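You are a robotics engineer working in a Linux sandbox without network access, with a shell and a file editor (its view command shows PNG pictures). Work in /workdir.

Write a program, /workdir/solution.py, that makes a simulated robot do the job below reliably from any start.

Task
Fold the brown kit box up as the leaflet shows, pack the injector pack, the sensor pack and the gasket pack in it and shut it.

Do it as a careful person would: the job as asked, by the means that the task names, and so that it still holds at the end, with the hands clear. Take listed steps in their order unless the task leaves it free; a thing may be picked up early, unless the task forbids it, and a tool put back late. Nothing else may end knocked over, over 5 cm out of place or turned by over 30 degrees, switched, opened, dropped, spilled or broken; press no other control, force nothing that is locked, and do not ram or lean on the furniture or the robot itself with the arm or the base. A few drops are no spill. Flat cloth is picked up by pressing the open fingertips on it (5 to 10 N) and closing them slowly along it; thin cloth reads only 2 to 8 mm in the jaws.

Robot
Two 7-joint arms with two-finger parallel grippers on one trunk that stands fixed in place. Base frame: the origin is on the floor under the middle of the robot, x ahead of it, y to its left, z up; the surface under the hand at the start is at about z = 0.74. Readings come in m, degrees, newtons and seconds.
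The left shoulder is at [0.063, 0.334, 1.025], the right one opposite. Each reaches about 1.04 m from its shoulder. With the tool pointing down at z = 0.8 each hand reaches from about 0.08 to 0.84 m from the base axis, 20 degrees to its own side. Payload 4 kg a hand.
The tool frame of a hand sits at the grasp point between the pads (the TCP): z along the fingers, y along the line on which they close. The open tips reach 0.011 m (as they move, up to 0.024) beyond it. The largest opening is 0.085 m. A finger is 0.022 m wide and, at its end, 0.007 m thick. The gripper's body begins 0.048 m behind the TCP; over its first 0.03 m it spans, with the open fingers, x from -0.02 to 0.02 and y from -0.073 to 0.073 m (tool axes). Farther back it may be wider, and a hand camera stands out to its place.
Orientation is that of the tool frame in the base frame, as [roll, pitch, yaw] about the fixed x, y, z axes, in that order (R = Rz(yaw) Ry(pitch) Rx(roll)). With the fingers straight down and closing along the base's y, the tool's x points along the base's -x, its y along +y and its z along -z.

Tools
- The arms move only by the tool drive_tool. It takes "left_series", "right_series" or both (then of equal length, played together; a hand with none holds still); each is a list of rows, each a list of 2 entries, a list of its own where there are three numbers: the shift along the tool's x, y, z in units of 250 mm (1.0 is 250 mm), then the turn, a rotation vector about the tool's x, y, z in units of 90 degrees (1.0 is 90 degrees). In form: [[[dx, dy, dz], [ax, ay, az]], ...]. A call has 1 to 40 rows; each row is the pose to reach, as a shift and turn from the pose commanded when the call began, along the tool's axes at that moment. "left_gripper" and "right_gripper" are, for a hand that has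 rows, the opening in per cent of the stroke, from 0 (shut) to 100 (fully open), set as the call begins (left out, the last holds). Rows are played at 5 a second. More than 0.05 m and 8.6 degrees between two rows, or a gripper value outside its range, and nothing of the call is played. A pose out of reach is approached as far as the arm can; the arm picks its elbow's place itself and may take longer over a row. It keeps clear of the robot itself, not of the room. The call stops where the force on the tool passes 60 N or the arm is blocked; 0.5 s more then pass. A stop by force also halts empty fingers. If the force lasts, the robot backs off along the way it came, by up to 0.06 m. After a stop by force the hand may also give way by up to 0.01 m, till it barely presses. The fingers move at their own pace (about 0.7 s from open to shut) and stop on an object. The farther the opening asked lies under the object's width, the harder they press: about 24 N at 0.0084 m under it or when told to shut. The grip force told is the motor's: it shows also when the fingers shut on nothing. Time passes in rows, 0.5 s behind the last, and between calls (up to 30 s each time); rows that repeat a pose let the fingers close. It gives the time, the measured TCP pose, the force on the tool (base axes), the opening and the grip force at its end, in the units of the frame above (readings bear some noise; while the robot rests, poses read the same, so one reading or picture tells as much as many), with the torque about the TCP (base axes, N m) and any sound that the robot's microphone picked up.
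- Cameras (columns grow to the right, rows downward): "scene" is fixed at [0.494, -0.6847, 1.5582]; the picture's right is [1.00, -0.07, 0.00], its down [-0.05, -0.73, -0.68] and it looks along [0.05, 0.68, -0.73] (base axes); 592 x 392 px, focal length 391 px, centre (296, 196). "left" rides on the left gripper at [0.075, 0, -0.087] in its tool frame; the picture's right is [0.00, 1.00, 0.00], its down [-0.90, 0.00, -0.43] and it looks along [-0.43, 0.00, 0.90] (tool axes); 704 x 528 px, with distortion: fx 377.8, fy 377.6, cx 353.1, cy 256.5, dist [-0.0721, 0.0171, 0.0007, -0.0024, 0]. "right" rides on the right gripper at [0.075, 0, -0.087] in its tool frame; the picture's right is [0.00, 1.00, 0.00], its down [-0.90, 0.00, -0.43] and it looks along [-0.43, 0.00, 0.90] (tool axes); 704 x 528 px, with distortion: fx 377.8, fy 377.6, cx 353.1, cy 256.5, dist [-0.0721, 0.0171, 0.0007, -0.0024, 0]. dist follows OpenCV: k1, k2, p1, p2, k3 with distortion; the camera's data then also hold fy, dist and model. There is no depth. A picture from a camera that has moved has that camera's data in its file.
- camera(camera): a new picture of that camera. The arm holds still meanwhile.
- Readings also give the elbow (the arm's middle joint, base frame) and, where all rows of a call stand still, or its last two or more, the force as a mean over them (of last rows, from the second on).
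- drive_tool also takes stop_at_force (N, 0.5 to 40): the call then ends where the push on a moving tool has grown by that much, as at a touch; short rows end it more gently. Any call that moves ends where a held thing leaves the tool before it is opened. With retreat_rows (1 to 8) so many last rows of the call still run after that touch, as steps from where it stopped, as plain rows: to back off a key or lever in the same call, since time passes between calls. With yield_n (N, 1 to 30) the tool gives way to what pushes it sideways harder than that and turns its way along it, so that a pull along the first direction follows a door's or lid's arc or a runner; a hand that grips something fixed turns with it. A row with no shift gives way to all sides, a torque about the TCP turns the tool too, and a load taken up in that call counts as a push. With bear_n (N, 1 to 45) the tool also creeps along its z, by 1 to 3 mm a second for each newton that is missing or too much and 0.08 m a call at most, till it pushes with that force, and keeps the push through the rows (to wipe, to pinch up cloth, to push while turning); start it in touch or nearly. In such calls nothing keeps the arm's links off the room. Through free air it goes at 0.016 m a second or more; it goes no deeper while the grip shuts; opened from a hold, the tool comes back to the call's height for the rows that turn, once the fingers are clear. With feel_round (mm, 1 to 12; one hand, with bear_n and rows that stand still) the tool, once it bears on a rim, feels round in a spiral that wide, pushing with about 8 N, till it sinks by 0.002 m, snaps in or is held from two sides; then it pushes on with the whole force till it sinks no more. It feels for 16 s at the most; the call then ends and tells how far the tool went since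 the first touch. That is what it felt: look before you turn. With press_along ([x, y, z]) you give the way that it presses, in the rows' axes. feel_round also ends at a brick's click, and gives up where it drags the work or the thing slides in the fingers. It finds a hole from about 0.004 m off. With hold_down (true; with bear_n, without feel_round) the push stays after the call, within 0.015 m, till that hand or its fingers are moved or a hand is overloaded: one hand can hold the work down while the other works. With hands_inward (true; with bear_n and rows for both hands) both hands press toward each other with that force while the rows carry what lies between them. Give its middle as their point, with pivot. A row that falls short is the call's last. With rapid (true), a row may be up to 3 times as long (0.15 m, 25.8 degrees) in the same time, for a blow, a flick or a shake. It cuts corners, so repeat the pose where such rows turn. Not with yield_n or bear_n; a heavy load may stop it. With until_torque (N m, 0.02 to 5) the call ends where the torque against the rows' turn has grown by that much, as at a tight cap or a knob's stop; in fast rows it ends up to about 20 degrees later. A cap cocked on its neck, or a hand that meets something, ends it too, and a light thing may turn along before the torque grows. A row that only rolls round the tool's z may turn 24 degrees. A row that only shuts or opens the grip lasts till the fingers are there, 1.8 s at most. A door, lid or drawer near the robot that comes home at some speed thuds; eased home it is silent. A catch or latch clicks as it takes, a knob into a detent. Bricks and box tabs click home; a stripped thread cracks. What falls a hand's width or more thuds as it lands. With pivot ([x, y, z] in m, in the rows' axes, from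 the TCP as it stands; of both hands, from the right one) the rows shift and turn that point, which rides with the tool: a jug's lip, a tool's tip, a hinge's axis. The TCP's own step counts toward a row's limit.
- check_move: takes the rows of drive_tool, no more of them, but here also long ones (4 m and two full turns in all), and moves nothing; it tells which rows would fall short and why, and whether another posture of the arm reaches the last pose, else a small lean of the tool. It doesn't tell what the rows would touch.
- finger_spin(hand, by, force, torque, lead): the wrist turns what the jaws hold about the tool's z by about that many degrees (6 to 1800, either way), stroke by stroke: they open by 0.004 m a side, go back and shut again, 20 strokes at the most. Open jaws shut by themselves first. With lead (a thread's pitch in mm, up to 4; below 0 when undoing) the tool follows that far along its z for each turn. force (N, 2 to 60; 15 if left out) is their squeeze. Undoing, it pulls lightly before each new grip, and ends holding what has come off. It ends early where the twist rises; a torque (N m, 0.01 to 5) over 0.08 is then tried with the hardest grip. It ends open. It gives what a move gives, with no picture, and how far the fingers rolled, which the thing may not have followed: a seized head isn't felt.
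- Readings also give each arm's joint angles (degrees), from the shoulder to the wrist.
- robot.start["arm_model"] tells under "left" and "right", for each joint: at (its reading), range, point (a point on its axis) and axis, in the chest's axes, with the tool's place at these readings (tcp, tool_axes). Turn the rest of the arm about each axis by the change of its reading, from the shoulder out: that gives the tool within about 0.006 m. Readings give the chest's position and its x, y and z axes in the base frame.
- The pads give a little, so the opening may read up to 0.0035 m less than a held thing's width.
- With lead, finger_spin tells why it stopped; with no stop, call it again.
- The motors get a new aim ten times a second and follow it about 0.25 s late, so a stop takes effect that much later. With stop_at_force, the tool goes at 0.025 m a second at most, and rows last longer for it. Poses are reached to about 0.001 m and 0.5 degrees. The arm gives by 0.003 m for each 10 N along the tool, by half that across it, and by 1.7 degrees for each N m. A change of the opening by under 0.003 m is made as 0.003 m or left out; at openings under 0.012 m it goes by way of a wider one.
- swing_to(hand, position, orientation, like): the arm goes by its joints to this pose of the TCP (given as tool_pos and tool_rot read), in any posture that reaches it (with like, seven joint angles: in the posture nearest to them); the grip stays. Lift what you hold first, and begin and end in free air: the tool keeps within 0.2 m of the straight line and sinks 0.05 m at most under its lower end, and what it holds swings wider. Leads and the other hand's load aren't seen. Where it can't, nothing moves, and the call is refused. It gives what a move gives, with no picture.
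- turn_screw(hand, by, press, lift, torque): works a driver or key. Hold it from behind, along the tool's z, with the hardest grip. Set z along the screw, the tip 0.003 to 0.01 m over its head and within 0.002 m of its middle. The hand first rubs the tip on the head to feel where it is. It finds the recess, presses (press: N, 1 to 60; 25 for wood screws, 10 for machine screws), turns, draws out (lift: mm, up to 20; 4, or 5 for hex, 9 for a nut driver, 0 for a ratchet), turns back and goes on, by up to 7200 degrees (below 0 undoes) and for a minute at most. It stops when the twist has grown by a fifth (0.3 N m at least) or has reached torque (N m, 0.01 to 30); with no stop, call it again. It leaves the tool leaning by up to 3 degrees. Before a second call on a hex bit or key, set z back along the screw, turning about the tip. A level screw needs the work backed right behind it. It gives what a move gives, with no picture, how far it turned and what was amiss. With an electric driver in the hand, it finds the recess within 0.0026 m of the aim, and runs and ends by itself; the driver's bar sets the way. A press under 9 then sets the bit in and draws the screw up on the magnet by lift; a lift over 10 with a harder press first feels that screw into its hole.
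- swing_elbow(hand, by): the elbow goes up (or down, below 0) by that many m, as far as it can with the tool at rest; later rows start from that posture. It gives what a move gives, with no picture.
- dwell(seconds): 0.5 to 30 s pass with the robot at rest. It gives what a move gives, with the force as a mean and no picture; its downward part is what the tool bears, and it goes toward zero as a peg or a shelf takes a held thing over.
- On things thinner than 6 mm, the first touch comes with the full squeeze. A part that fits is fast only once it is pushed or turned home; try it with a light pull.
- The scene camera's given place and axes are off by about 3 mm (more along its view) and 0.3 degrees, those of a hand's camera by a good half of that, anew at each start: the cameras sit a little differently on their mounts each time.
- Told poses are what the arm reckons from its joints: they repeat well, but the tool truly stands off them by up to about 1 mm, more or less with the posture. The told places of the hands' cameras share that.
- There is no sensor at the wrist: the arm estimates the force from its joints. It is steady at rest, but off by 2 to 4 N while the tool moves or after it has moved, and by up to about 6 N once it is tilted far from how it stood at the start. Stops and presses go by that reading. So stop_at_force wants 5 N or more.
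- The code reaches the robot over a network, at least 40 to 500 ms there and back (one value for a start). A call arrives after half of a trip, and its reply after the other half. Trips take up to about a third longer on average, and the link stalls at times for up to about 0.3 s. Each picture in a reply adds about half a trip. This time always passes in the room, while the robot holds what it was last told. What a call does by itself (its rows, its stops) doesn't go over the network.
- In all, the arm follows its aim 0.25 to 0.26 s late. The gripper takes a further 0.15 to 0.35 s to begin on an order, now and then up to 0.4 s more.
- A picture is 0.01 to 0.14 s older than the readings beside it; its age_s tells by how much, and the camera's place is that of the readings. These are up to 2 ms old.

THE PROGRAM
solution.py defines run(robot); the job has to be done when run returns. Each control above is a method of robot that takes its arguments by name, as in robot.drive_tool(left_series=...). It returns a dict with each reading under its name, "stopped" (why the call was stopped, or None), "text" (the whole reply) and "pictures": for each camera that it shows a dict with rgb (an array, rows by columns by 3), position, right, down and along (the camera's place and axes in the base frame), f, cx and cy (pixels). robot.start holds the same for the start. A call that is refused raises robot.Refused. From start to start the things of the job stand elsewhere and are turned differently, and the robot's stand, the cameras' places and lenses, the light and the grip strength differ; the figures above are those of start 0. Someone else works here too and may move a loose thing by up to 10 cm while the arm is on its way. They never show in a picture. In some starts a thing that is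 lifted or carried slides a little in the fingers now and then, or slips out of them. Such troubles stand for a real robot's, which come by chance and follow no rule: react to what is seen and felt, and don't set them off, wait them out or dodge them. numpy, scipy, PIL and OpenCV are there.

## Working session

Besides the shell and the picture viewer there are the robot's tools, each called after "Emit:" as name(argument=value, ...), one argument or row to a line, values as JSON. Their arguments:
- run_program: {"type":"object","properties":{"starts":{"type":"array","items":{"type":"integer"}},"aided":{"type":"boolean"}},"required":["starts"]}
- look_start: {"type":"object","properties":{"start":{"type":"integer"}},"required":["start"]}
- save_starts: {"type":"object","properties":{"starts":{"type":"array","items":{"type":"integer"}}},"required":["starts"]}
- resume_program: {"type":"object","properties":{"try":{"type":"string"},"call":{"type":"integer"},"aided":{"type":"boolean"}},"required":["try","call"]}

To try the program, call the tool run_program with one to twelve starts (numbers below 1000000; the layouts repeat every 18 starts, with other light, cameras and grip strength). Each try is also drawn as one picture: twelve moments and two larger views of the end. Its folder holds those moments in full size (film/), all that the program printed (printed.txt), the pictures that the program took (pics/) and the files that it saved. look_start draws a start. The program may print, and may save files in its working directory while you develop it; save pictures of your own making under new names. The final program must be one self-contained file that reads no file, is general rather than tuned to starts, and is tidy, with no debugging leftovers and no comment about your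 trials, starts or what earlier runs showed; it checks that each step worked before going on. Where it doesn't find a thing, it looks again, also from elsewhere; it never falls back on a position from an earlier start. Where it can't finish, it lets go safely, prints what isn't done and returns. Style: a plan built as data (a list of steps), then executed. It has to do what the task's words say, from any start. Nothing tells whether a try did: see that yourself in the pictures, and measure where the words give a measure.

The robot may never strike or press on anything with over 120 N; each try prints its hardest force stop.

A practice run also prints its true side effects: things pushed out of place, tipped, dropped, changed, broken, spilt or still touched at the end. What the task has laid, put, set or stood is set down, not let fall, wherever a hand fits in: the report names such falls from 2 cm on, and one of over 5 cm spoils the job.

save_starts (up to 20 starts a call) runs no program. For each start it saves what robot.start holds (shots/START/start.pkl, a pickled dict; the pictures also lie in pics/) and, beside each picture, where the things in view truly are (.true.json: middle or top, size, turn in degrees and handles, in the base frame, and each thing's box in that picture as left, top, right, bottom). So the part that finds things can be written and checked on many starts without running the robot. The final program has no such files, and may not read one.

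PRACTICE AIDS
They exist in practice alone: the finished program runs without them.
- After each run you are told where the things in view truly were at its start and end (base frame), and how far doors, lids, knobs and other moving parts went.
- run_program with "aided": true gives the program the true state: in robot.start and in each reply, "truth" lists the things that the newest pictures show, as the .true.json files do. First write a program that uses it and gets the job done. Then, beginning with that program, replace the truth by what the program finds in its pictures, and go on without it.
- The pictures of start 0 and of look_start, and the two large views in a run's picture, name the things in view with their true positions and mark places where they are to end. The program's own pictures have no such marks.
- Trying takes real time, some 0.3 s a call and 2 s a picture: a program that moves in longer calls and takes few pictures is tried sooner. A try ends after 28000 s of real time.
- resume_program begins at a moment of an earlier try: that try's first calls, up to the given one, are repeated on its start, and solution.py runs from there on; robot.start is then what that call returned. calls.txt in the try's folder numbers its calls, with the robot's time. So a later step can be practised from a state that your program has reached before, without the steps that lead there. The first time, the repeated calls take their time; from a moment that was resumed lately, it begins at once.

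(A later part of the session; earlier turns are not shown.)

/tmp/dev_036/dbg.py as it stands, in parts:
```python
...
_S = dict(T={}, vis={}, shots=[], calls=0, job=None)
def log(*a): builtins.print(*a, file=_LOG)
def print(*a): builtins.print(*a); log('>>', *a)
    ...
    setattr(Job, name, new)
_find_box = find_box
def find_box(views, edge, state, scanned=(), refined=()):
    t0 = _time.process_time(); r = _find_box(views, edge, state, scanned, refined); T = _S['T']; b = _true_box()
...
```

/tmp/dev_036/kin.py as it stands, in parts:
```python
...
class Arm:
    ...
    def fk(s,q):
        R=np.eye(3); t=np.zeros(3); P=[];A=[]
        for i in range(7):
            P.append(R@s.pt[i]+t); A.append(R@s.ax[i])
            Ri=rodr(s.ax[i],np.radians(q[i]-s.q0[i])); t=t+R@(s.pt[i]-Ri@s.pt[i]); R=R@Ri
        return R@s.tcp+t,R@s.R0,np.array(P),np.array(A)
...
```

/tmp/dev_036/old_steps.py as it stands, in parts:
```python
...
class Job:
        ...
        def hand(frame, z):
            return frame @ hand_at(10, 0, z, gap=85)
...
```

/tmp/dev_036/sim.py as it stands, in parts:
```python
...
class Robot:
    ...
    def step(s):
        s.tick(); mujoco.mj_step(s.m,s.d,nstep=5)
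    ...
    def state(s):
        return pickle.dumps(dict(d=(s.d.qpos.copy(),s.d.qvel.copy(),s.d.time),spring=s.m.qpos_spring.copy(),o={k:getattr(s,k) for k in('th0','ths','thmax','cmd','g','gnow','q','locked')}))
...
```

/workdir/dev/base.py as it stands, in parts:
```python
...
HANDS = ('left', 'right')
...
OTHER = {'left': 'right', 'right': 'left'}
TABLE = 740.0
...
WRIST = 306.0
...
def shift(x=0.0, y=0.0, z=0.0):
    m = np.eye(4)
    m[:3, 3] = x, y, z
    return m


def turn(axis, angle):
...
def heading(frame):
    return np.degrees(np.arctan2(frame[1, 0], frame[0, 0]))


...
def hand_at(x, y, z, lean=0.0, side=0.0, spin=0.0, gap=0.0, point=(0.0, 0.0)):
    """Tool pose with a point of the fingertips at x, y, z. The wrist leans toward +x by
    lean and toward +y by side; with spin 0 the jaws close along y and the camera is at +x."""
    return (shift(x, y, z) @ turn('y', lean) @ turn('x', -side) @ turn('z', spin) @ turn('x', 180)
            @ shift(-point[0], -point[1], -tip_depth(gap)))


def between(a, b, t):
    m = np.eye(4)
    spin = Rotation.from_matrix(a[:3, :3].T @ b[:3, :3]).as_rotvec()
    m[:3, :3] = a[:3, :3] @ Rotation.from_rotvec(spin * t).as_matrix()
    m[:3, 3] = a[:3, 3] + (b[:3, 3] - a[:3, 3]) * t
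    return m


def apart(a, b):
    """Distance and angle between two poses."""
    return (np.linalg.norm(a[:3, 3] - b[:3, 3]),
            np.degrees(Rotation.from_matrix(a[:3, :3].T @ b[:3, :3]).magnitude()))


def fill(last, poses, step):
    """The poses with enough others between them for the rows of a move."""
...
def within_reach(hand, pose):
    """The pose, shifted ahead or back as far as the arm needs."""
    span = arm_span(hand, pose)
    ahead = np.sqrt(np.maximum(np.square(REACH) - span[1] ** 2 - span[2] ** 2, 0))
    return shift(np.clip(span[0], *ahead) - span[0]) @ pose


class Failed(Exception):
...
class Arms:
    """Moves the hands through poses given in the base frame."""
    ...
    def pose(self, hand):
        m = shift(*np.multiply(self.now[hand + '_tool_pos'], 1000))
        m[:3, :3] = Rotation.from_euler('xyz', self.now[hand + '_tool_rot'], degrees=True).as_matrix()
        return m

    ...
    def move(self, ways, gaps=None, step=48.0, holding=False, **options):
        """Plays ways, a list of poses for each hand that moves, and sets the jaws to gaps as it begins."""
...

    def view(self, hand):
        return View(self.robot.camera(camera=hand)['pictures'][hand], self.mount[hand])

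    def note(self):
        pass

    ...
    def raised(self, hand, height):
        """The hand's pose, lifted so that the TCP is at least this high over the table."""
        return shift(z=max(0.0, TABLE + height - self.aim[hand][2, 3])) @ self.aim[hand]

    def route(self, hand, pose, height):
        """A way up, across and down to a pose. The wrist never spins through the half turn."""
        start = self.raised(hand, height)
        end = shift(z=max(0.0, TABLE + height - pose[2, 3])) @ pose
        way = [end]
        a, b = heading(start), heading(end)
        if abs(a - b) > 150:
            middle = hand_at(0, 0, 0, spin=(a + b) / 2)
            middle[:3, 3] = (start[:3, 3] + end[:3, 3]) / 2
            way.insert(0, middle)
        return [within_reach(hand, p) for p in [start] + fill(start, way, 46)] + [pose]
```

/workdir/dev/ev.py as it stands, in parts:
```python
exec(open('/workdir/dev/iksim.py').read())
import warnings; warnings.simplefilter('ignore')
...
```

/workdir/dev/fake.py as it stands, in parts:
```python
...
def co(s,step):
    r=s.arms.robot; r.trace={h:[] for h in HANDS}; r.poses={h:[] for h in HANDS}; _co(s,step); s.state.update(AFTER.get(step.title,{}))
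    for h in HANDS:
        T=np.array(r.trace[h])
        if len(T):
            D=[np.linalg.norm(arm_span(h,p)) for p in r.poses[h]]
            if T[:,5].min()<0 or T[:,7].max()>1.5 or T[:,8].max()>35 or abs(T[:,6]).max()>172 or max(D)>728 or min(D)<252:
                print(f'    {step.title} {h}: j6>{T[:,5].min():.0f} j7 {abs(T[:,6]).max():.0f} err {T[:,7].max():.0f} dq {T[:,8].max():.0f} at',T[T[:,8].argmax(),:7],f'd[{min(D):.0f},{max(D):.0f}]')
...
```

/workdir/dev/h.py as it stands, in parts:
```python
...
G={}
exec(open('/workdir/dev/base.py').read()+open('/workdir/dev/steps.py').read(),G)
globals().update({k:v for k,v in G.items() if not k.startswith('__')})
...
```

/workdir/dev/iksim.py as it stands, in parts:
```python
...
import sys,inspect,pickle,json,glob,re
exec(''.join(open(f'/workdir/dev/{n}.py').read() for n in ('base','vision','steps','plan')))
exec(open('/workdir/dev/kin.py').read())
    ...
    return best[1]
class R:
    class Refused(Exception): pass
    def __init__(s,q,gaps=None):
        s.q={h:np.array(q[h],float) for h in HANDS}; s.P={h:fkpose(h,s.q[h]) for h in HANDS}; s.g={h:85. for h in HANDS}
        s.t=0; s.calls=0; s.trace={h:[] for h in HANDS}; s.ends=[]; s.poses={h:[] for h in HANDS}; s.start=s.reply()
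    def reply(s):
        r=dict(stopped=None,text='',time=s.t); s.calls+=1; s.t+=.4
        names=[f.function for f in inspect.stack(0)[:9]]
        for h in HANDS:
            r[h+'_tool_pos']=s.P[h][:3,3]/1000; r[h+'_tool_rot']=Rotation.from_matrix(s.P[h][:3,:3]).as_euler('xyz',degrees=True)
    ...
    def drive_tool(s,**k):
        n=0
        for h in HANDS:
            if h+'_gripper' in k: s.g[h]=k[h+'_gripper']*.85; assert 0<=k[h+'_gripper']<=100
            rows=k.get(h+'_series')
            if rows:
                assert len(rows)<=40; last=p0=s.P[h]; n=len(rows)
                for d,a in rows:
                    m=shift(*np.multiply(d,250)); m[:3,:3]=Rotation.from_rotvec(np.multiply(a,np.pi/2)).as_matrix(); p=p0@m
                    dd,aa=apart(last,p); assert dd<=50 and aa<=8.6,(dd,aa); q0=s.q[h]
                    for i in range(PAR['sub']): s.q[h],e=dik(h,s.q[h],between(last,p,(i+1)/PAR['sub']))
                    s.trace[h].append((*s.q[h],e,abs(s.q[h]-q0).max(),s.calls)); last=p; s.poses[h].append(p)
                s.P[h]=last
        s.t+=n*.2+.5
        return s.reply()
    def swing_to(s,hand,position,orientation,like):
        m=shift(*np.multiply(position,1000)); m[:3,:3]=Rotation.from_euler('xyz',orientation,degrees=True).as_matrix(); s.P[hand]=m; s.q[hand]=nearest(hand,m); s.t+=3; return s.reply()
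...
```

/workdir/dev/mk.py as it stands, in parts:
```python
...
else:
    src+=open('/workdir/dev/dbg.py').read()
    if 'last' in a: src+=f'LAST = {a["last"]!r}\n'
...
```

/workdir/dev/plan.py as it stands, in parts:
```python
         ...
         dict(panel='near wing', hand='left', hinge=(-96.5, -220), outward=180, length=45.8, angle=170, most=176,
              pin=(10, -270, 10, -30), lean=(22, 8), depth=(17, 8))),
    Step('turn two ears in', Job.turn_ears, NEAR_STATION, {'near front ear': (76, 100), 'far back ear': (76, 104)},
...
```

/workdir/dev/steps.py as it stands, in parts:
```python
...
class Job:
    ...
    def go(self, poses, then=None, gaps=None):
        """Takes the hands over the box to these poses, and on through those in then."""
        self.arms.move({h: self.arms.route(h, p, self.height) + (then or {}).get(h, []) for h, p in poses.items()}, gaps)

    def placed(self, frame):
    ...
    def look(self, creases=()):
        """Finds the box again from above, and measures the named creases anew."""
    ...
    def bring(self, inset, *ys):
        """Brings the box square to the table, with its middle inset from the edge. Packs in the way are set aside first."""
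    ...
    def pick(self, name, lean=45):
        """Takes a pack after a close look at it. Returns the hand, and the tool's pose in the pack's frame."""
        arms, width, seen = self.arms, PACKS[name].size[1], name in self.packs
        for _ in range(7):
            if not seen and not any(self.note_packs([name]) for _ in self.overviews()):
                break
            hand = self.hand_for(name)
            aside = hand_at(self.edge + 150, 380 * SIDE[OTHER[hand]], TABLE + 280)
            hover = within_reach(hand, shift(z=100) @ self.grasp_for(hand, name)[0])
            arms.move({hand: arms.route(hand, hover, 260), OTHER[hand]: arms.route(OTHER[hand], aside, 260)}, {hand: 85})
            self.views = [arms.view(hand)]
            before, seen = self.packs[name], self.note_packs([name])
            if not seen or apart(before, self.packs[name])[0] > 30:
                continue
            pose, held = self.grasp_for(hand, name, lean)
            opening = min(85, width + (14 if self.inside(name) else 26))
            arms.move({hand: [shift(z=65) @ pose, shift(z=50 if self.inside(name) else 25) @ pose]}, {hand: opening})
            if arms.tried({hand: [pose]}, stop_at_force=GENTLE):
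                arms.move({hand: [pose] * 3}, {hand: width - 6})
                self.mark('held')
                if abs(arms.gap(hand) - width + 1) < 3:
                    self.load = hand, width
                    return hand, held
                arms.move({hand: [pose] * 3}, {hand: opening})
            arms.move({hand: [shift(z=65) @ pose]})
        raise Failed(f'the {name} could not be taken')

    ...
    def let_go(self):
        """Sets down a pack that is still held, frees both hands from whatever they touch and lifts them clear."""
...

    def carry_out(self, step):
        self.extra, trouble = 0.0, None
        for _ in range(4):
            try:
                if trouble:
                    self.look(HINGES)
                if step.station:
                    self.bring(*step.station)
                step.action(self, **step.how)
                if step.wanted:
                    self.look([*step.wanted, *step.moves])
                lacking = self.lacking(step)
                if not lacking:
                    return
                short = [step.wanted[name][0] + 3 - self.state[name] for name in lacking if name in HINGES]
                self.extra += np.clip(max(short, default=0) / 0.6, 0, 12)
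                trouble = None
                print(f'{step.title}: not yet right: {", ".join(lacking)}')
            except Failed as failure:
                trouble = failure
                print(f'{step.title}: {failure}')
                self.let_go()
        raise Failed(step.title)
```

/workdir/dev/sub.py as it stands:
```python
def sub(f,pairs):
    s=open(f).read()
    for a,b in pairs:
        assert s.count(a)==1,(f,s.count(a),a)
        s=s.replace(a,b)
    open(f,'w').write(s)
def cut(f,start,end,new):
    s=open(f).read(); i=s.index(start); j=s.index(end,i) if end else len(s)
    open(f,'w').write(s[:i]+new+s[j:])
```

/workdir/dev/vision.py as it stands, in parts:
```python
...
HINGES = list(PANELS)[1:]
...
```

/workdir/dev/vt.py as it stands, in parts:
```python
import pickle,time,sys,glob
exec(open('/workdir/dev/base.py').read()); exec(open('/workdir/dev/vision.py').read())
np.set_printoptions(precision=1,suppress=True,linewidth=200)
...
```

```bash
cd /workdir; cat > /tmp/e1.py <<'E'
exec(open('/workdir/dev/sub.py').read())
cut('/workdir/dev/base.py','    def route(self, hand, pose, height):',None,'''    def stages(self, hand, pose, height):
        """A way up, across and down to a pose. The wrist never spins through the half turn."""
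        start = self.raised(hand, height)
        end = shift(z=max(0.0, TABLE + height - pose[2, 3])) @ pose
        middle = between(start, end, 0.5)
        a, b = heading(start), heading(end)
        if abs(a - b) > 150:
            middle[:3, :3] = hand_at(0, 0, 0, spin=(a + b) / 2)[:3, :3]
        return [self.aim[hand], within_reach(hand, start), middle, within_reach(hand, end), pose]

    def travel(self, poses, height, then=None, gaps=None):
        """Takes the hands to these poses at a safe height, in step with each other, and on through those in then."""
        stages = {h: self.stages(h, p, height) for h, p in poses.items()}
        ways = {h: [] for h in poses}
        for i in range(4):
            rows = max(len(fill(s[i], [s[i + 1]], 46)) for s in stages.values())
            for h, s in stages.items():
                way = [between(s[i], s[i + 1], (row + 1) / rows) for row in range(rows)]
                ways[h] += [within_reach(h, p) for p in way] if i in (1, 2) else way
        self.move({h: way + (then or {}).get(h, []) for h, way in ways.items()}, gaps)
''')
sub('/workdir/dev/base.py',[('''    def view(self, hand):
''','''    def view(self, hand):
        """A picture from the resting hand. In free air it stands as commanded, which corrects an aim that a stop has blurred."""
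        if np.greater(apart(self.pose(hand), self.aim[hand]), (1.8, 0.9)).any():
            self.aim[hand] = self.pose(hand)
''')])
sub('/workdir/dev/steps.py',[
('''        """Takes the hands over the box to these poses, and on through those in then."""
        self.arms.move({h: self.arms.route(h, p, self.height) + (then or {}).get(h, []) for h, p in poses.items()}, gaps)
''','''        self.arms.travel(poses, self.height, then, gaps)
'''),
('''            arms.move({hand: arms.route(hand, hover, 260), OTHER[hand]: arms.route(OTHER[hand], aside, 260)}, {hand: 85})
''','''            arms.travel({hand: hover, OTHER[hand]: within_reach(OTHER[hand], aside)}, 260, gaps={hand: 85})
''')])
sub('/workdir/dev/dbg.py',[('''_find_box = find_box
''','''_view = Arms.view
def _v(s, hand):
    d = apart(s.pose(hand), s.aim[hand])
    if d[0] > 1.5 or d[1] > 0.8: log(f'  off    #{_S["calls"]} {hand} {(s.pose(hand) - s.aim[hand])[:3, 3]} {d[1]:.1f}')
    return _view(s, hand)
Arms.view = _v
_find_box = find_box
''')])
E
cp -r dev /tmp/dev_038; python3 /tmp/e1.py; cat dev/kin.py; grep -h "blocked\|other arm" runs/0*/log.txt | cut -c1-120 | sort | uniq -c | sort -rn | head -20
```

```text
import numpy as np, pickle
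from scipy.spatial.transform import Rotation as Rot
def rodr(a,t):
    K=np.array([[0,-a[2],a[1]],[a[2],0,-a[0]],[-a[1],a[0],0]]); return np.eye(3)+np.sin(t)*K+(1-np.cos(t))*K@K
class Arm:
    def __init__(s,start,h):
        m=start['arm_model'][h]; c=np.array(start['chest position'])
        s.q0=np.array(m['at']); s.rng=np.array(m['range']); s.pt=(np.array(m['point'])+c)*1000
        s.ax=np.array(m['axis']); s.ax/=np.linalg.norm(s.ax,axis=1)[:,None]
        s.tcp=(np.array(m['tcp'])+c)*1000; s.R0=Rot.from_matrix(np.array(m['tool_axes']).T).as_matrix(); s.side=1 if h=='left' else -1
    def fk(s,q):
        R=np.eye(3); t=np.zeros(3); P=[];A=[]
        for i in range(7):
            P.append(R@s.pt[i]+t); A.append(R@s.ax[i])
            Ri=rodr(s.ax[i],np.radians(q[i]-s.q0[i])); t=t+R@(s.pt[i]-Ri@s.pt[i]); R=R@Ri
        return R@s.tcp+t,R@s.R0,np.array(P),np.array(A)
    def ik(s,p,R,q,it=60,null=0.3):
        q=np.array(q,float); mid=s.rng.mean(1); half=(s.rng[:,1]-s.rng[:,0])/2
        for k in range(it):
            p1,R1,P,A=s.fk(q)
            e=np.r_[(p-p1)/300,Rot.from_matrix(R@R1.T).as_rotvec()]
            if np.abs(e).max()<3e-4 and k>0: break
            J=np.vstack([np.cross(A,p1-P).T/300,A.T])
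            Ji=J.T@np.linalg.inv(J@J.T+1e-4*np.eye(6))
            x=(q-mid)/half; g=-x**7*null
            ez=np.cross(A[:3],P[3]-P[:3])@np.array([0,0.3*s.side,1])/400
            g[:3]+=0.1*ez*null
            dq=Ji@e+((np.eye(7)-Ji@J)@g if k<it//2 else 0)
            dq*=min(1,0.3/np.abs(dq).max())
            q=np.clip(q+np.degrees(dq),s.rng[:,0],s.rng[:,1])
        return q,np.linalg.norm(e[:3])*300,np.degrees(np.linalg.norm(e[3:]))
      4 >> crease the far wing: stopped in row 10 (right hand): the arm was blocked (hand on the other arm); the commanded pose 
      3 >> crease the far wing: stopped in row 5 (right hand): the arm was blocked (hand on the other arm); the commanded pose i
      1 >> crease the far wing: stopped in row 5 (right hand): the arm was blocked; the commanded pose is now the measured one
      1   ! #99 stopped in row 5 (right hand): the arm was blocked (hand on the other arm); the commanded pose is now the measur
      1   ! #93 stopped in row 10 (right hand): the arm was blocked (hand on the other arm); the commanded pose is now the measu
      1   ! #81 stopped in row 5 (right hand): the arm was blocked (hand on the other arm); the commanded pose is now the measur
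      1   ! #75 stopped in row 10 (right hand): the arm was blocked (hand on the other arm); the commanded pose is now the measu
      1   ! #70 stopped in row 5 (right hand): the arm was blocked; the commanded pose is now the measured one
      1   ! #64 stopped in row 10 (right hand): the arm was blocked (hand on the other arm); the commanded pose is now the measu
      1   ! #58 stopped in row 5 (right hand): the arm was blocked (hand on the other arm); the commanded pose is now the measur
      1   ! #52 stopped in row 10 (right hand): the arm was blocked (hand on the other arm); the commanded pose is now the measu
      1   ! #343 left hand out of reach, approached as far as the arm can: row 1 (row 1: the arm would meet the other arm; short
      1   ! #341 left hand out of reach, approached as far as the arm can: row 1 (row 1: the arm would meet the other arm; short
      1   ! #339 left hand out of reach, approached as far as the arm can: row 7 (row 7: the arm would meet the other arm; short
      1   ! #334 left hand out of reach, approached as far as the arm can: row 5 (row 5: the arm would meet the other arm; short
      1   ! #325 left hand out of reach, approached as far as the arm can: row 5 (row 5: the arm would meet the other arm; short
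      1   ! #316 left hand out of reach, approached as far as the arm can: row 5 (row 5: the arm would meet the other arm; short
      1   ! #295 left hand out of reach, approached as far as the arm can: row 27 (row 27: the arm would meet the other arm; sho
```

View /workdir/runs/038_start25/film.png

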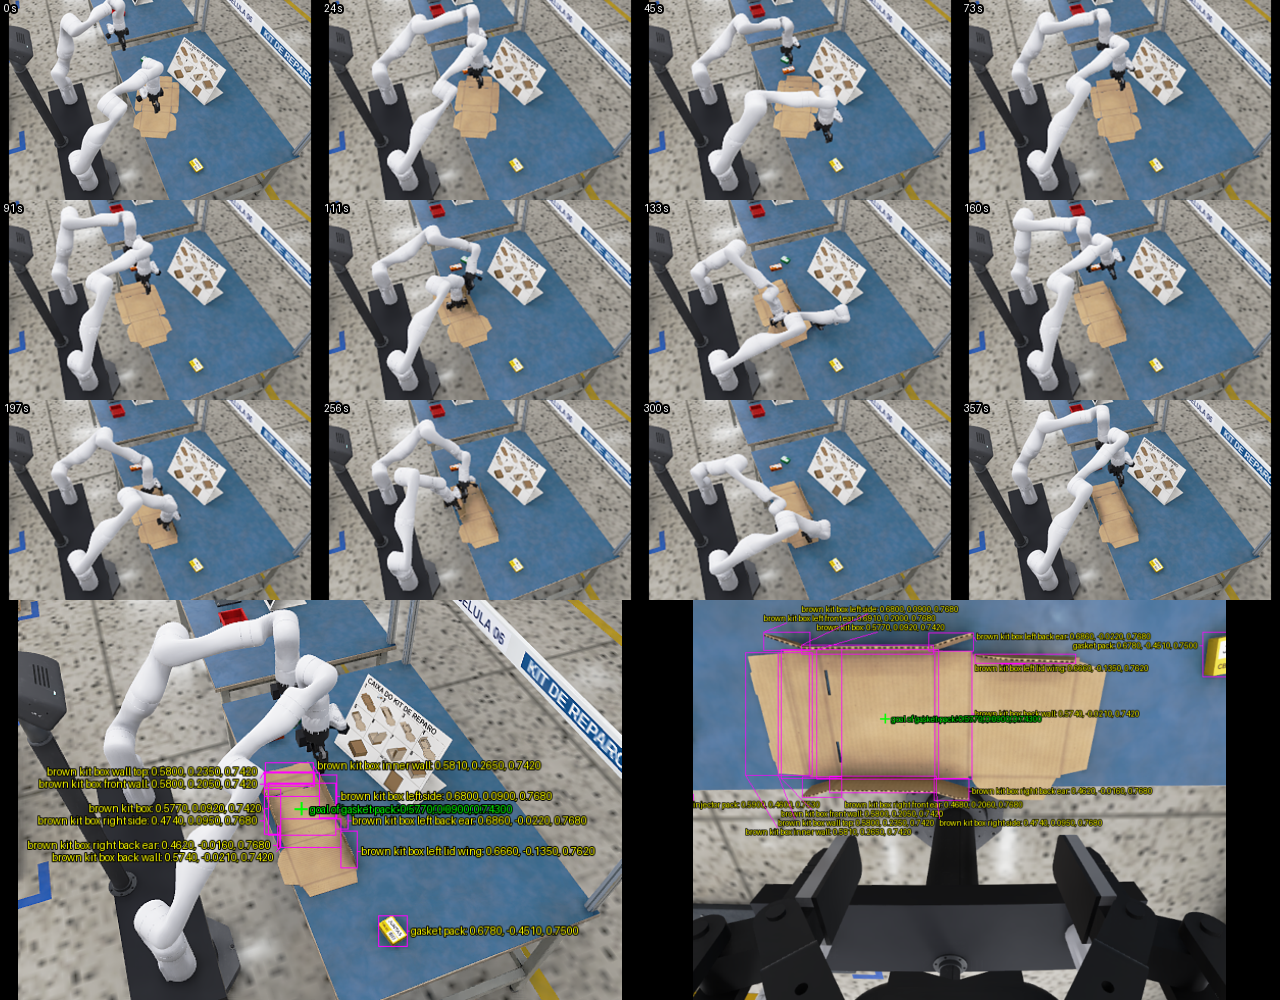

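```bash
cd /workdir; cat > /tmp/e2.py <<'E'
exec(open('/workdir/dev/sub.py').read())
sub('/workdir/dev/iksim.py',[
("exec(''.join(open(f'/workdir/dev/{n}.py').read()","import os\nexec(''.join(open(os.environ.get('DEV','/workdir/dev')+f'/{n}.py').read()"),
("class R:\n",'''def balls(h,q,gap):
    p,Rm,P,A=ARM[h].fk(q); B=[]
    def line(a,b,r,tag,n): B.extend((*x,r,tag) for x in np.linspace(a,b,n))
    T=lambda *v:p+Rm@np.array(v,float)
    for s in (1,-1): line(T(0,s*(gap/2+3),10),T(0,s*(22+gap*.46),-52),12,0,5)
    line(T(0,0,-95),T(0,0,-150),40,1,3); line(T(0,0,-170),T(0,0,-WRIST),45,2,5); line(T(75,-12,-102),T(75,12,-102),22,3,2)
    line(T(0,0,-WRIST),P[3],46,4,10)
    return np.array(B)
def clearance(q,g):
    a,b=balls('left',q['left'],g['left']),balls('right',q['right'],g['right'])
    D=np.linalg.norm(a[:,None,:3]-b[None,:,:3],axis=2)-a[:,None,3]-b[None,:,3]; i,j=np.unravel_index(D.argmin(),D.shape)
    N=['finger','body','wrist','camera','forearm']
    return D.min(),N[int(a[i,4])]+'/'+N[int(b[j,4])]
class R:
    gaps=[]
'''),
("        n=0\n        for h in HANDS:\n            if h+'_gripper'","        n=0; Q={h:[s.q[h]] for h in HANDS}\n        for h in HANDS:\n            if h+'_gripper'"),
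("last=p; s.poses[h].append(p)","last=p; s.poses[h].append(p); Q[h].append(s.q[h])"),
("        s.t+=n*.2+.5\n","        s.t+=n*.2+.5\n        R.gaps+=[(*clearance({h:Q[h][min(i,len(Q[h])-1)] for h in HANDS},s.g),[f.function for f in inspect.stack(0)[2:5] if f.function not in('move','go','travel','tried')][:1],i,n) for i in range(1,n+1)]\n")])
sub('/workdir/dev/fake.py',[("r=s.arms.robot; r.trace","R.gaps=[]; r=s.arms.robot; r.trace"),("    for h in HANDS:\n        T=np","    if R.gaps and min(R.gaps)[0]<float(os.environ.get('CL',20)): print(f'\\n    {step.title}: clear {min(R.gaps)[0]:.0f}',*min(R.gaps)[1:],end='')\n    for h in HANDS:\n        T=np")])
E
python3 /tmp/e2.py; (CL=60 DEV=/tmp/dev_038 python3 dev/fake.py 4 7; echo NEW; CL=60 python3 dev/fake.py 4 7) 2>&1
```

```text
--- 4 edge 303 
    fold the far side up: clear 43 finger/camera ['take_views'] 5 13
    crease the far wing: clear -24 camera/finger ['take_views'] 6 13
    crease the near wing: clear 7 camera/finger ['take_views'] 6 12
    turn two ears in: clear 51 camera/body ['turn_ears'] 5 10
    turn the other ears in: clear 51 body/camera ['turn_ears'] 5 10
    crease the tuck flap: clear 36 finger/finger ['take_views'] 8 13
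    fold the front wall up: clear 42 finger/finger ['take_views'] 1 13
    fold the back wall up: clear 58 forearm/finger ['carry'] 5 5The box is folded, packed and shut.
   t=449 calls=157 sen>[388. 440.] inj>[411.  20.] sen>[391.  86.] gas>[477.  77.]
--- 7 edge 453 
    fold the far side up: clear 44 finger/camera ['take_views'] 5 13
    crease the far wing: clear -24 camera/finger ['take_views'] 6 13
    crease the near wing: clear 7 camera/finger ['take_views'] 6 12
    turn two ears in: clear 51 camera/body ['turn_ears'] 5 10
    turn the other ears in: clear 51 body/camera ['turn_ears'] 5 10
    crease the tuck flap: clear 36 finger/finger ['take_views'] 8 13
    fold the front wall up: clear 42 finger/finger ['take_views'] 1 13The box is folded, packed and shut.
   t=443 calls=153 inj>[563. 440.] inj>[561.  -9.] sen>[541.  57.] gas>[627.  48.]
NEW
--- 4 edge 303 
    crease the far wing: clear 50 camera/finger ['take_views'] 7 14
    crease the near wing: clear 52 camera/body ['fold'] 22 22
    turn two ears in: clear 51 camera/body ['turn_ears'] 5 10
    turn the other ears in: clear 51 body/camera ['turn_ears'] 5 10
    fold the front wall up: clear 42 finger/finger ['take_views'] 1 14
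    fold the back wall up: clear 59 forearm/finger ['carry'] 5 5The box is folded, packed and shut.
   t=459 calls=157 sen>[388. 440.] inj>[411.  20.] sen>[391.  86.] gas>[477.  77.]
--- 7 edge 453 
    crease the far wing: clear 51 camera/finger ['take_views'] 7 14
    crease the near wing: clear 52 camera/body ['fold'] 22 22
    turn two ears in: clear 51 camera/body ['turn_ears'] 5 10
    turn the other ears in: clear 51 body/camera ['turn_ears'] 5 10
    fold the front wall up: clear 42 finger/finger ['take_views'] 1 14The box is folded, packed and shut.
   t=453 calls=153 inj>[563. 440.] inj>[561.  -9.] sen>[541.  57.] gas>[627.  48.]
```

```bash
cd /workdir; cat > /tmp/e3.py <<'E'
exec(open('/workdir/dev/sub.py').read())
cut('/workdir/dev/steps.py','    def carry_out(self, step):',None,'''    def carry_out(self, step):
        """Does a step, checks it in new pictures and repeats it where it has not worked."""
        self.extra, acted, lost = 0.0, False, False
        for _ in range(5):
            try:
                if lost:
                    self.look(HINGES)
                if not acted:
                    if step.station:
                        self.bring(*step.station)
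                    step.action(self, **step.how)
                    acted = True
                    if step.wanted:
                        self.look([*step.wanted, *step.moves])
                lacking = self.lacking(step)
                if not lacking:
                    return
                print(f'{step.title}: not yet right: {", ".join(lacking)}')
                short = [step.wanted[name][0] + 3 - self.state[name] for name in lacking if name in HINGES]
                self.extra += np.clip(max(short, default=0) / 0.6, 0, 12)
                acted = lost = False
            except Failed as failure:
                print(f'{step.title}: {failure}')
                self.let_go()
                lost = True
        raise Failed(step.title)
''')
sub('/workdir/dev/plan.py',[("pin=(10, -270, 10, -30), lean","pin=(10, -270, 10, -30), press=11, lean")])
E
python3 /tmp/e3.py; CL=35 python3 dev/fake.py 2>&1 | cut -c1-200; python3 dev/mk.py
```

```text
--- 0 edge 403 The box is folded, packed and shut.
   t=473 calls=163 gas>[ 488. -440.] inj>[713. 460.] inj>[511.  -0.] sen>[491.  66.] gas>[577.  57.]
--- 1 edge 353 The box is folded, packed and shut.
   t=457 calls=155 gas>[ 513. -380.] inj>[461.  10.] sen>[441.  76.] gas>[527.  67.]
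--- 2 edge 353 The box is folded, packed and shut.
   t=480 calls=166 inj>[588. 480.] sen>[463. 440.] inj>[461.  10.] sen>[441.  76.] gas>[527.  67.]
--- 3 edge 403 The box is folded, packed and shut.
   t=476 calls=165 sen>[513. 460.] inj>[709. 440.] inj>[511.  -0.] sen>[491.  66.] gas>[577.  57.]
--- 4 edge 303 The box is folded, packed and shut.
   t=459 calls=157 sen>[388. 440.] inj>[411.  20.] sen>[391.  86.] gas>[477.  77.]
--- 5 edge 353 The box is folded, packed and shut.
   t=472 calls=162 gas>[ 538. -380.] inj>[686. 520.] inj>[461.  10.] sen>[441.  76.] gas>[527.  67.]
--- 6 edge 303 The box is folded, packed and shut.
   t=457 calls=155 sen>[413. 440.] inj>[411.  20.] sen>[391.  86.] gas>[477.  77.]
--- 7 edge 453 The box is folded, packed and shut.
   t=453 calls=153 inj>[563. 440.] inj>[561.  -9.] sen>[541.  57.] gas>[627.  48.]
--- 8 edge 403 The box is folded, packed and shut.
   t=481 calls=166 inj>[688. 440.] sen>[513. 440.] inj>[511.  -0.] sen>[491.  66.] gas>[577.  57.]
--- 9 edge 403 The box is folded, packed and shut.
   t=452 calls=154 gas>[ 563. -440.] inj>[511.  -0.] sen>[491.  66.] gas>[577.  57.]
--- 10 edge 353 The box is folded, packed and shut.
   t=437 calls=146 inj>[461.  10.] sen>[441.  76.] gas>[527.  67.]
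--- 11 edge 353 The box is folded, packed and shut.
   t=478 calls=165 sen>[438. 520.] gas>[ 538. -380.] inj>[461.  10.] sen>[441.  76.] gas>[527.  67.]
--- 12 edge 403 The box is folded, packed and shut.
   t=467 calls=162 inj>[707. 540.] inj>[511.  -0.] sen>[491.  66.] gas>[ 709. -380.] gas>[577.  57.]
--- 13 edge 353 The box is folded, packed and shut.
   t=486 calls=168 inj>[638. 480.] sen>[488. 440.] inj>[461.  10.] sen>[441.  76.] gas>[527.  67.]
--- 14 edge 403 The box is folded, packed and shut.
   t=475 calls=164 inj>[663. 440.] sen>[488. 440.] inj>[511.  -0.] sen>[491.  66.] gas>[577.  57.]
--- 15 edge 453 The box is folded, packed and shut.
   t=473 calls=163 inj>[688. 440.] sen>[563. 440.] inj>[561.  -9.] sen>[541.  57.] gas>[627.  48.]
--- 16 edge 403 The box is folded, packed and shut.
   t=468 calls=157 sen>[638. 440.] inj>[511.  -0.] sen>[491.  66.] gas>[577.  57.]
--- 17 edge 403 The box is folded, packed and shut.
   t=459 calls=156 sen>[538. 460.] inj>[511.  -0.] sen>[491.  66.] gas>[577.  57.]
1197 lines
```

Emit:
run_program(
  starts=[20,25,30,21],
  aided=true,
)

```text
start 20: the program ran to its end; ended at 631 s after 267 calls; force stops 0; side effects: none; picture: runs/040_start20/film.png
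truly, at the start (base frame, m): brown kit box middle [0.482, -0.012, 0.741], turned 172.0 degrees; injector pack middle [0.635, 0.38, 0.753], turned -179.0 degrees; brown kit box inside top [0.482, -0.014, 0.743], turned 172.0 degrees; sensor pack middle [0.482, 0.262, 0.753], turned -149.0 degrees; gasket pack middle [0.682, -0.446, 0.75], turned -115.0 degrees; brown kit box inner wall middle [0.505, 0.159, 0.741], turned to -0.0 degrees (shut 90.0, open 0.0); brown kit box wall top middle [0.501, 0.13, 0.741], turned to -0.0 degrees (shut 90.0, open 0.0); brown kit box lid middle [0.453, -0.231, 0.741], turned to 0.0 degrees (shut 90.0, open 0.0); brown kit box front wall middle [0.497, 0.1, 0.741], turned to -0.0 degrees (shut 90.0, open 0.0); brown kit box left lid wing middle [0.569, -0.25, 0.741], turned to 0.0 degrees (shut 90.0, open 0.0); brown kit box back wall middle [0.468, -0.124, 0.741], turned to -0.0 degrees (shut 90.0, open 0.0); brown kit box right front ear middle [0.37, 0.116, 0.741], turned to -0.0 degrees (shut 90.0, open 0.0); brown kit box lid flap middle [0.44, -0.334, 0.741], turned to 0.0 degrees (shut 90.0, open 0.0); brown kit box left back ear middle [0.595, -0.14, 0.741], turned to 0.0 degrees (shut 90.0, open 0.0); brown kit box right lid wing middle [0.336, -0.219, 0.741], turned to 0.0 degrees (shut 90.0, open 0.0); brown kit box left front ear middle [0.624, 0.083, 0.741], turned to -0.0 degrees (shut 90.0, open 0.0)
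truly, at the end (base frame, m): brown kit box middle [0.483, 0.06, 0.741], turned 180.0 degrees; brown kit box wall top middle [0.483, 0.144, 0.795], turned to 87.7 degrees (shut 90.0, open 0.0); brown kit box back wall middle [0.483, -0.027, 0.768], turned to 88.6 degrees (shut 90.0, open 0.0); brown kit box left back ear middle [0.555, -0.023, 0.768], turned to 89.5 degrees (shut 90.0, open 0.0); brown kit box lid flap middle [0.483, 0.136, 0.772], turned to 88.5 degrees (shut 90.0, open 0.0); brown kit box front wall middle [0.483, 0.147, 0.768], turned to 89.5 degrees (shut 90.0, open 0.0); brown kit box inner wall middle [0.483, 0.14, 0.769], turned to 91.5 degrees (shut 90.0, open 0.0); brown kit box lid middle [0.483, 0.054, 0.794], turned to 91.4 degrees (shut 90.0, open 0.0); brown kit box left front ear middle [0.555, 0.143, 0.768], turned to 89.6 degrees (shut 90.0, open 0.0); brown kit box left lid wing middle [0.579, 0.057, 0.774], turned to 93.5 degrees (shut 90.0, open 0.0); brown kit box left side middle [0.585, 0.06, 0.768], turned to 89.2 degrees (shut 90.0, open 0.0); brown kit box right lid wing middle [0.388, 0.057, 0.774], turned to 95.4 degrees (shut 90.0, open 0.0); brown kit box right side middle [0.381, 0.06, 0.768], turned to 89.2 degrees (shut 90.0, open 0.0); kit box leaflet middle [0.846, 0.066, 0.873], turned -95.0 degrees
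truly, parts that move: brown kit box inner wall turns from 90 (shut) to 0 (open) degrees: -0 at the start, -0 to 109.9 on the way, 91.5 at the end; brown kit box wall top turns from 90 (shut) to 0 (open) degrees: -0 at the start, -0 to 98.6 on the way, 87.7 at the end; brown kit box lid turns from 90 (shut) to 0 (open) degrees: 0 at the start, -1.4 to 91.4 on the way, 91.4 at the end; brown kit box front wall turns from 90 (shut) to 0 (open) degrees: -0 at the start, -0 to 90.6 on the way, 89.5 at the end; brown kit box left lid wing turns from 90 (shut) to 0 (open) degrees: 0 at the start, 0 to 163.4 on the way, 93.5 at the end; brown kit box back wall turns from 90 (shut) to 0 (open) degrees: -0 at the start, -0.1 to 90.5 on the way, 88.6 at the end; brown kit box right front ear turns from 90 (shut) to 0 (open) degrees: -0 at the start, -42.2 to 151.6 on the way, 89.6 at the end; brown kit box lid flap turns from 90 (shut) to 0 (open) degrees: 0 at the start, 0 to 111.1 on the way, 88.5 at the end
pack the injector pack: stopped in row 13 (left hand): the held thing left the tool; the commanded pose is now the measured one
The box is folded, packed and shut.

start 25: the program ran to its end; ended at 537 s after 235 calls; force stops 0; side effects: none; picture: runs/040_start25/film.png
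truly, at the start (base frame, m): brown kit box middle [0.652, 0.139, 0.741], turned 155.0 degrees; injector pack middle [0.673, 0.398, 0.753], turned 2.0 degrees; brown kit box inside top [0.651, 0.137, 0.743], turned 155.0 degrees; sensor pack middle [0.688, 0.514, 0.753], turned 125.0 degrees; gasket pack middle [0.678, -0.451, 0.75], turned -79.0 degrees; brown kit box lid flap middle [0.515, -0.156, 0.741], turned to 0.0 degrees (shut 90.0, open 0.0); brown kit box lid middle [0.559, -0.062, 0.741], turned to 0.0 degrees (shut 90.0, open 0.0); brown kit box left lid wing middle [0.664, -0.114, 0.741], turned to 0.0 degrees (shut 90.0, open 0.0); brown kit box right lid wing middle [0.451, -0.016, 0.741], turned to 0.0 degrees (shut 90.0, open 0.0); brown kit box right front ear middle [0.583, 0.295, 0.741], turned to -0.0 degrees (shut 90.0, open 0.0); brown kit box back wall middle [0.604, 0.036, 0.741], turned to -0.0 degrees (shut 90.0, open 0.0); brown kit box left back ear middle [0.721, -0.017, 0.741], turned to 0.0 degrees (shut 90.0, open 0.0); brown kit box right back ear middle [0.488, 0.091, 0.741], turned to 0.0 degrees (shut 90.0, open 0.0); brown kit box right side middle [0.535, 0.193, 0.741], turned to 0.0 degrees (shut 90.0, open 0.0); brown kit box inner wall middle [0.724, 0.296, 0.741], turned to -0.0 degrees (shut 90.0, open 0.0); brown kit box wall top middle [0.712, 0.269, 0.741], turned to -0.0 degrees (shut 90.0, open 0.0)
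truly, at the end (base frame, m): brown kit box middle [0.583, 0.042, 0.741], turned 180.0 degrees; brown kit box wall top middle [0.584, 0.125, 0.795], turned to 88.1 degrees (shut 90.0, open 0.0); brown kit box back wall middle [0.583, -0.046, 0.768], turned to 87.7 degrees (shut 90.0, open 0.0); brown kit box left back ear middle [0.655, -0.042, 0.768], turned to 89.5 degrees (shut 90.0, open 0.0); brown kit box lid flap middle [0.584, 0.117, 0.77], turned to 86.7 degrees (shut 90.0, open 0.0); brown kit box front wall middle [0.584, 0.129, 0.768], turned to 89.5 degrees (shut 90.0, open 0.0); brown kit box inner wall middle [0.584, 0.122, 0.769], turned to 91.2 degrees (shut 90.0, open 0.0); brown kit box lid middle [0.583, 0.035, 0.793], turned to 93.0 degrees (shut 90.0, open 0.0); brown kit box left front ear middle [0.656, 0.125, 0.768], turned to 89.6 degrees (shut 90.0, open 0.0); brown kit box left lid wing middle [0.679, 0.037, 0.773], turned to 92.8 degrees (shut 90.0, open 0.0); brown kit box left side middle [0.685, 0.041, 0.768], turned to 89.4 degrees (shut 90.0, open 0.0); brown kit box right lid wing middle [0.488, 0.038, 0.773], turned to 94.5 degrees (shut 90.0, open 0.0); brown kit box right side middle [0.481, 0.042, 0.768], turned to 89.4 degrees (shut 90.0, open 0.0); kit box leaflet middle [0.96, 0.171, 0.873], turned -73.0 degrees
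truly, parts that move: brown kit box lid flap turns from 90 (shut) to 0 (open) degrees: 0 at the start, 0 to 110.2 on the way, 86.7 at the end; brown kit box lid turns from 90 (shut) to 0 (open) degrees: 0 at the start, -2.1 to 93 on the way, 93 at the end; brown kit box left lid wing turns from 90 (shut) to 0 (open) degrees: 0 at the start, 0 to 163.1 on the way, 92.8 at the end; brown kit box right lid wing turns from 90 (shut) to 0 (open) degrees: 0 at the start, 0 to 166.6 on the way, 94.5 at the end; brown kit box right front ear turns from 90 (shut) to 0 (open) degrees: -0 at the start, -27.9 to 150.2 on the way, 89.6 at the end; brown kit box back wall turns from 90 (shut) to 0 (open) degrees: -0 at the start, -0.1 to 90.5 on the way, 87.7 at the end; brown kit box left back ear turns from 90 (shut) to 0 (open) degrees: 0 at the start, -32.4 to 151.9 on the way, 89.5 at the end; brown kit box right back ear turns from 90 (shut) to 0 (open) degrees: 0 at the start, -27.9 to 151.9 on the way, 89.5 at the end
The box is folded, packed and shut.

start 30: the program ran to its end; ended at 666 s after 250 calls; force stops 0; side effects: none; picture: runs/040_start30/film.png
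truly, at the start (base frame, m): brown kit box middle [0.624, 0.131, 0.741], turned 176.0 degrees; injector pack middle [0.844, 0.421, 0.753], turned -167.0 degrees; brown kit box inside top [0.623, 0.13, 0.743], turned 176.0 degrees; sensor pack middle [0.659, 0.431, 0.753], turned -175.0 degrees; gasket pack middle [0.825, -0.276, 0.75], turned -11.0 degrees; brown kit box right lid wing middle [0.491, -0.085, 0.741], turned to 0.0 degrees (shut 90.0, open 0.0); brown kit box lid middle [0.609, -0.089, 0.741], turned to 0.0 degrees (shut 90.0, open 0.0); brown kit box lid flap middle [0.602, -0.193, 0.741], turned to 0.0 degrees (shut 90.0, open 0.0); brown kit box right back ear middle [0.488, 0.028, 0.741], turned to 0.0 degrees (shut 90.0, open 0.0); brown kit box right front ear middle [0.503, 0.252, 0.741], turned to -0.0 degrees (shut 90.0, open 0.0); brown kit box back wall middle [0.616, 0.018, 0.741], turned to -0.0 degrees (shut 90.0, open 0.0); brown kit box inner wall middle [0.635, 0.304, 0.741], turned to -0.0 degrees (shut 90.0, open 0.0); brown kit box wall top middle [0.633, 0.274, 0.741], turned to -0.0 degrees (shut 90.0, open 0.0); brown kit box front wall middle [0.631, 0.244, 0.741], turned to -0.0 degrees (shut 90.0, open 0.0); brown kit box left lid wing middle [0.726, -0.101, 0.741], turned to 0.0 degrees (shut 90.0, open 0.0); brown kit box right side middle [0.496, 0.14, 0.741], turned to 0.0 degrees (shut 90.0, open 0.0)
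truly, at the end (base frame, m): brown kit box middle [0.535, 0.058, 0.741], turned -180.0 degrees; brown kit box wall top middle [0.534, 0.142, 0.795], turned to 88.2 degrees (shut 90.0, open 0.0); brown kit box back wall middle [0.535, -0.029, 0.768], turned to 87.7 degrees (shut 90.0, open 0.0); brown kit box left back ear middle [0.607, -0.025, 0.768], turned to 89.5 degrees (shut 90.0, open 0.0); brown kit box lid flap middle [0.535, 0.134, 0.77], turned to 86.8 degrees (shut 90.0, open 0.0); brown kit box front wall middle [0.534, 0.145, 0.768], turned to 89.5 degrees (shut 90.0, open 0.0); brown kit box inner wall middle [0.534, 0.138, 0.769], turned to 91.1 degrees (shut 90.0, open 0.0); brown kit box lid middle [0.535, 0.051, 0.794], turned to 93.0 degrees (shut 90.0, open 0.0); brown kit box left front ear middle [0.607, 0.142, 0.768], turned to 89.6 degrees (shut 90.0, open 0.0); brown kit box left lid wing middle [0.63, 0.055, 0.773], turned to 94.6 degrees (shut 90.0, open 0.0); brown kit box left side middle [0.636, 0.059, 0.768], turned to 89.9 degrees (shut 90.0, open 0.0); brown kit box right side middle [0.433, 0.058, 0.768], turned to 89.9 degrees (shut 90.0, open 0.0)
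truly, parts that move: brown kit box right lid wing turns from 90 (shut) to 0 (open) degrees: 0 at the start, 0 to 165.6 on the way, 95.3 at the end; brown kit box lid turns from 90 (shut) to 0 (open) degrees: 0 at the start, -2.1 to 93 on the way, 93 at the end; brown kit box lid flap turns from 90 (shut) to 0 (open) degrees: 0 at the start, 0 to 113.4 on the way, 86.8 at the end; brown kit box right back ear turns from 90 (shut) to 0 (open) degrees: 0 at the start, -37.1 to 150.5 on the way, 89.5 at the end; brown kit box right front ear turns from 90 (shut) to 0 (open) degrees: -0 at the start, -37.2 to 151.8 on the way, 89.6 at the end; brown kit box back wall turns from 90 (shut) to 0 (open) degrees: -0 at the start, -0.2 to 90.5 on the way, 87.7 at the end; brown kit box inner wall turns from 90 (shut) to 0 (open) degrees: -0 at the start, -0 to 110.1 on the way, 91.1 at the end; brown kit box wall top turns from 90 (shut) to 0 (open) degrees: -0 at the start, -0 to 98.5 on the way, 88.2 at the end
pack the injector pack: stopped in row 8 (left hand): the held thing left the tool; the commanded pose is now the measured one
The box is folded, packed and shut.

start 21: the program ran to its end; ended at 559 s after 245 calls; force stops 0; side effects: none; picture: runs/040_start21/film.png
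truly, at the start (base frame, m): brown kit box middle [0.572, 0.078, 0.741], turned 178.0 degrees; injector pack middle [0.804, 0.256, 0.753], turned 174.0 degrees; brown kit box inside top [0.572, 0.077, 0.743], turned 178.0 degrees; sensor pack middle [0.506, 0.35, 0.753], turned 143.0 degrees; gasket pack middle [0.504, -0.47, 0.75], turned 150.0 degrees; brown kit box right front ear middle [0.448, 0.195, 0.741], turned to -0.0 degrees (shut 90.0, open 0.0); brown kit box lid flap middle [0.562, -0.246, 0.741], turned to 0.0 degrees (shut 90.0, open 0.0); brown kit box right lid wing middle [0.447, -0.142, 0.741], turned to 0.0 degrees (shut 90.0, open 0.0); brown kit box wall top middle [0.577, 0.221, 0.741], turned to -0.0 degrees (shut 90.0, open 0.0); brown kit box lid middle [0.565, -0.143, 0.741], turned to 0.0 degrees (shut 90.0, open 0.0); brown kit box inner wall middle [0.578, 0.251, 0.741], turned to -0.0 degrees (shut 90.0, open 0.0); brown kit box front wall middle [0.576, 0.192, 0.741], turned to -0.0 degrees (shut 90.0, open 0.0); brown kit box right side middle [0.444, 0.083, 0.741], turned to 0.0 degrees (shut 90.0, open 0.0); brown kit box back wall middle [0.568, -0.035, 0.741], turned to -0.0 degrees (shut 90.0, open 0.0); brown kit box right back ear middle [0.441, -0.03, 0.741], turned to 0.0 degrees (shut 90.0, open 0.0); brown kit box left lid wing middle [0.682, -0.15, 0.741], turned to 0.0 degrees (shut 90.0, open 0.0)
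truly, at the end (base frame, m): brown kit box middle [0.531, 0.053, 0.741], turned 179.0 degrees; brown kit box wall top middle [0.533, 0.137, 0.795], turned to 87.0 degrees (shut 90.0, open 0.0); brown kit box back wall middle [0.53, -0.034, 0.768], turned to 88.6 degrees (shut 90.0, open 0.0); brown kit box left back ear middle [0.603, -0.031, 0.768], turned to 89.5 degrees (shut 90.0, open 0.0); brown kit box front wall middle [0.533, 0.14, 0.768], turned to 89.5 degrees (shut 90.0, open 0.0); brown kit box lid flap middle [0.533, 0.129, 0.77], turned to 87.6 degrees (shut 90.0, open 0.0); brown kit box inner wall middle [0.533, 0.133, 0.769], turned to 92.2 degrees (shut 90.0, open 0.0); brown kit box lid middle [0.531, 0.047, 0.793], turned to 92.4 degrees (shut 90.0, open 0.0); brown kit box left front ear middle [0.605, 0.135, 0.768], turned to 89.6 degrees (shut 90.0, open 0.0); brown kit box left lid wing middle [0.627, 0.048, 0.773], turned to 93.8 degrees (shut 90.0, open 0.0); brown kit box left side middle [0.633, 0.052, 0.768], turned to 89.4 degrees (shut 90.0, open 0.0); brown kit box right lid wing middle [0.436, 0.051, 0.773], turned to 94.2 degrees (shut 90.0, open 0.0); brown kit box right side middle [0.43, 0.054, 0.768], turned to 89.4 degrees (shut 90.0, open 0.0); kit box leaflet middle [0.941, -0.068, 0.873], turned -81.0 degrees
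truly, parts that move: brown kit box right front ear turns from 90 (shut) to 0 (open) degrees: -0 at the start, -31.7 to 151.3 on the way, 89.6 at the end; brown kit box lid flap turns from 90 (shut) to 0 (open) degrees: 0 at the start, 0 to 108.9 on the way, 87.6 at the end; brown kit box right lid wing turns from 90 (shut) to 0 (open) degrees: 0 at the start, 0 to 165.3 on the way, 94.2 at the end; brown kit box wall top turns from 90 (shut) to 0 (open) degrees: -0 at the start, -0 to 98.6 on the way, 87 at the end; brown kit box lid turns from 90 (shut) to 0 (open) degrees: 0 at the start, -2.2 to 92.4 on the way, 92.4 at the end; brown kit box inner wall turns from 90 (shut) to 0 (open) degrees: -0 at the start, -0 to 111 on the way, 92.2 at the end; brown kit box front wall turns from 90 (shut) to 0 (open) degrees: -0 at the start, -0 to 90.5 on the way, 89.5 at the end; brown kit box right side turns from 90 (shut) to 0 (open) degrees: 0 at the start, 0 to 147.8 on the way, 89.4 at the end
The box is folded, packed and shut.
```

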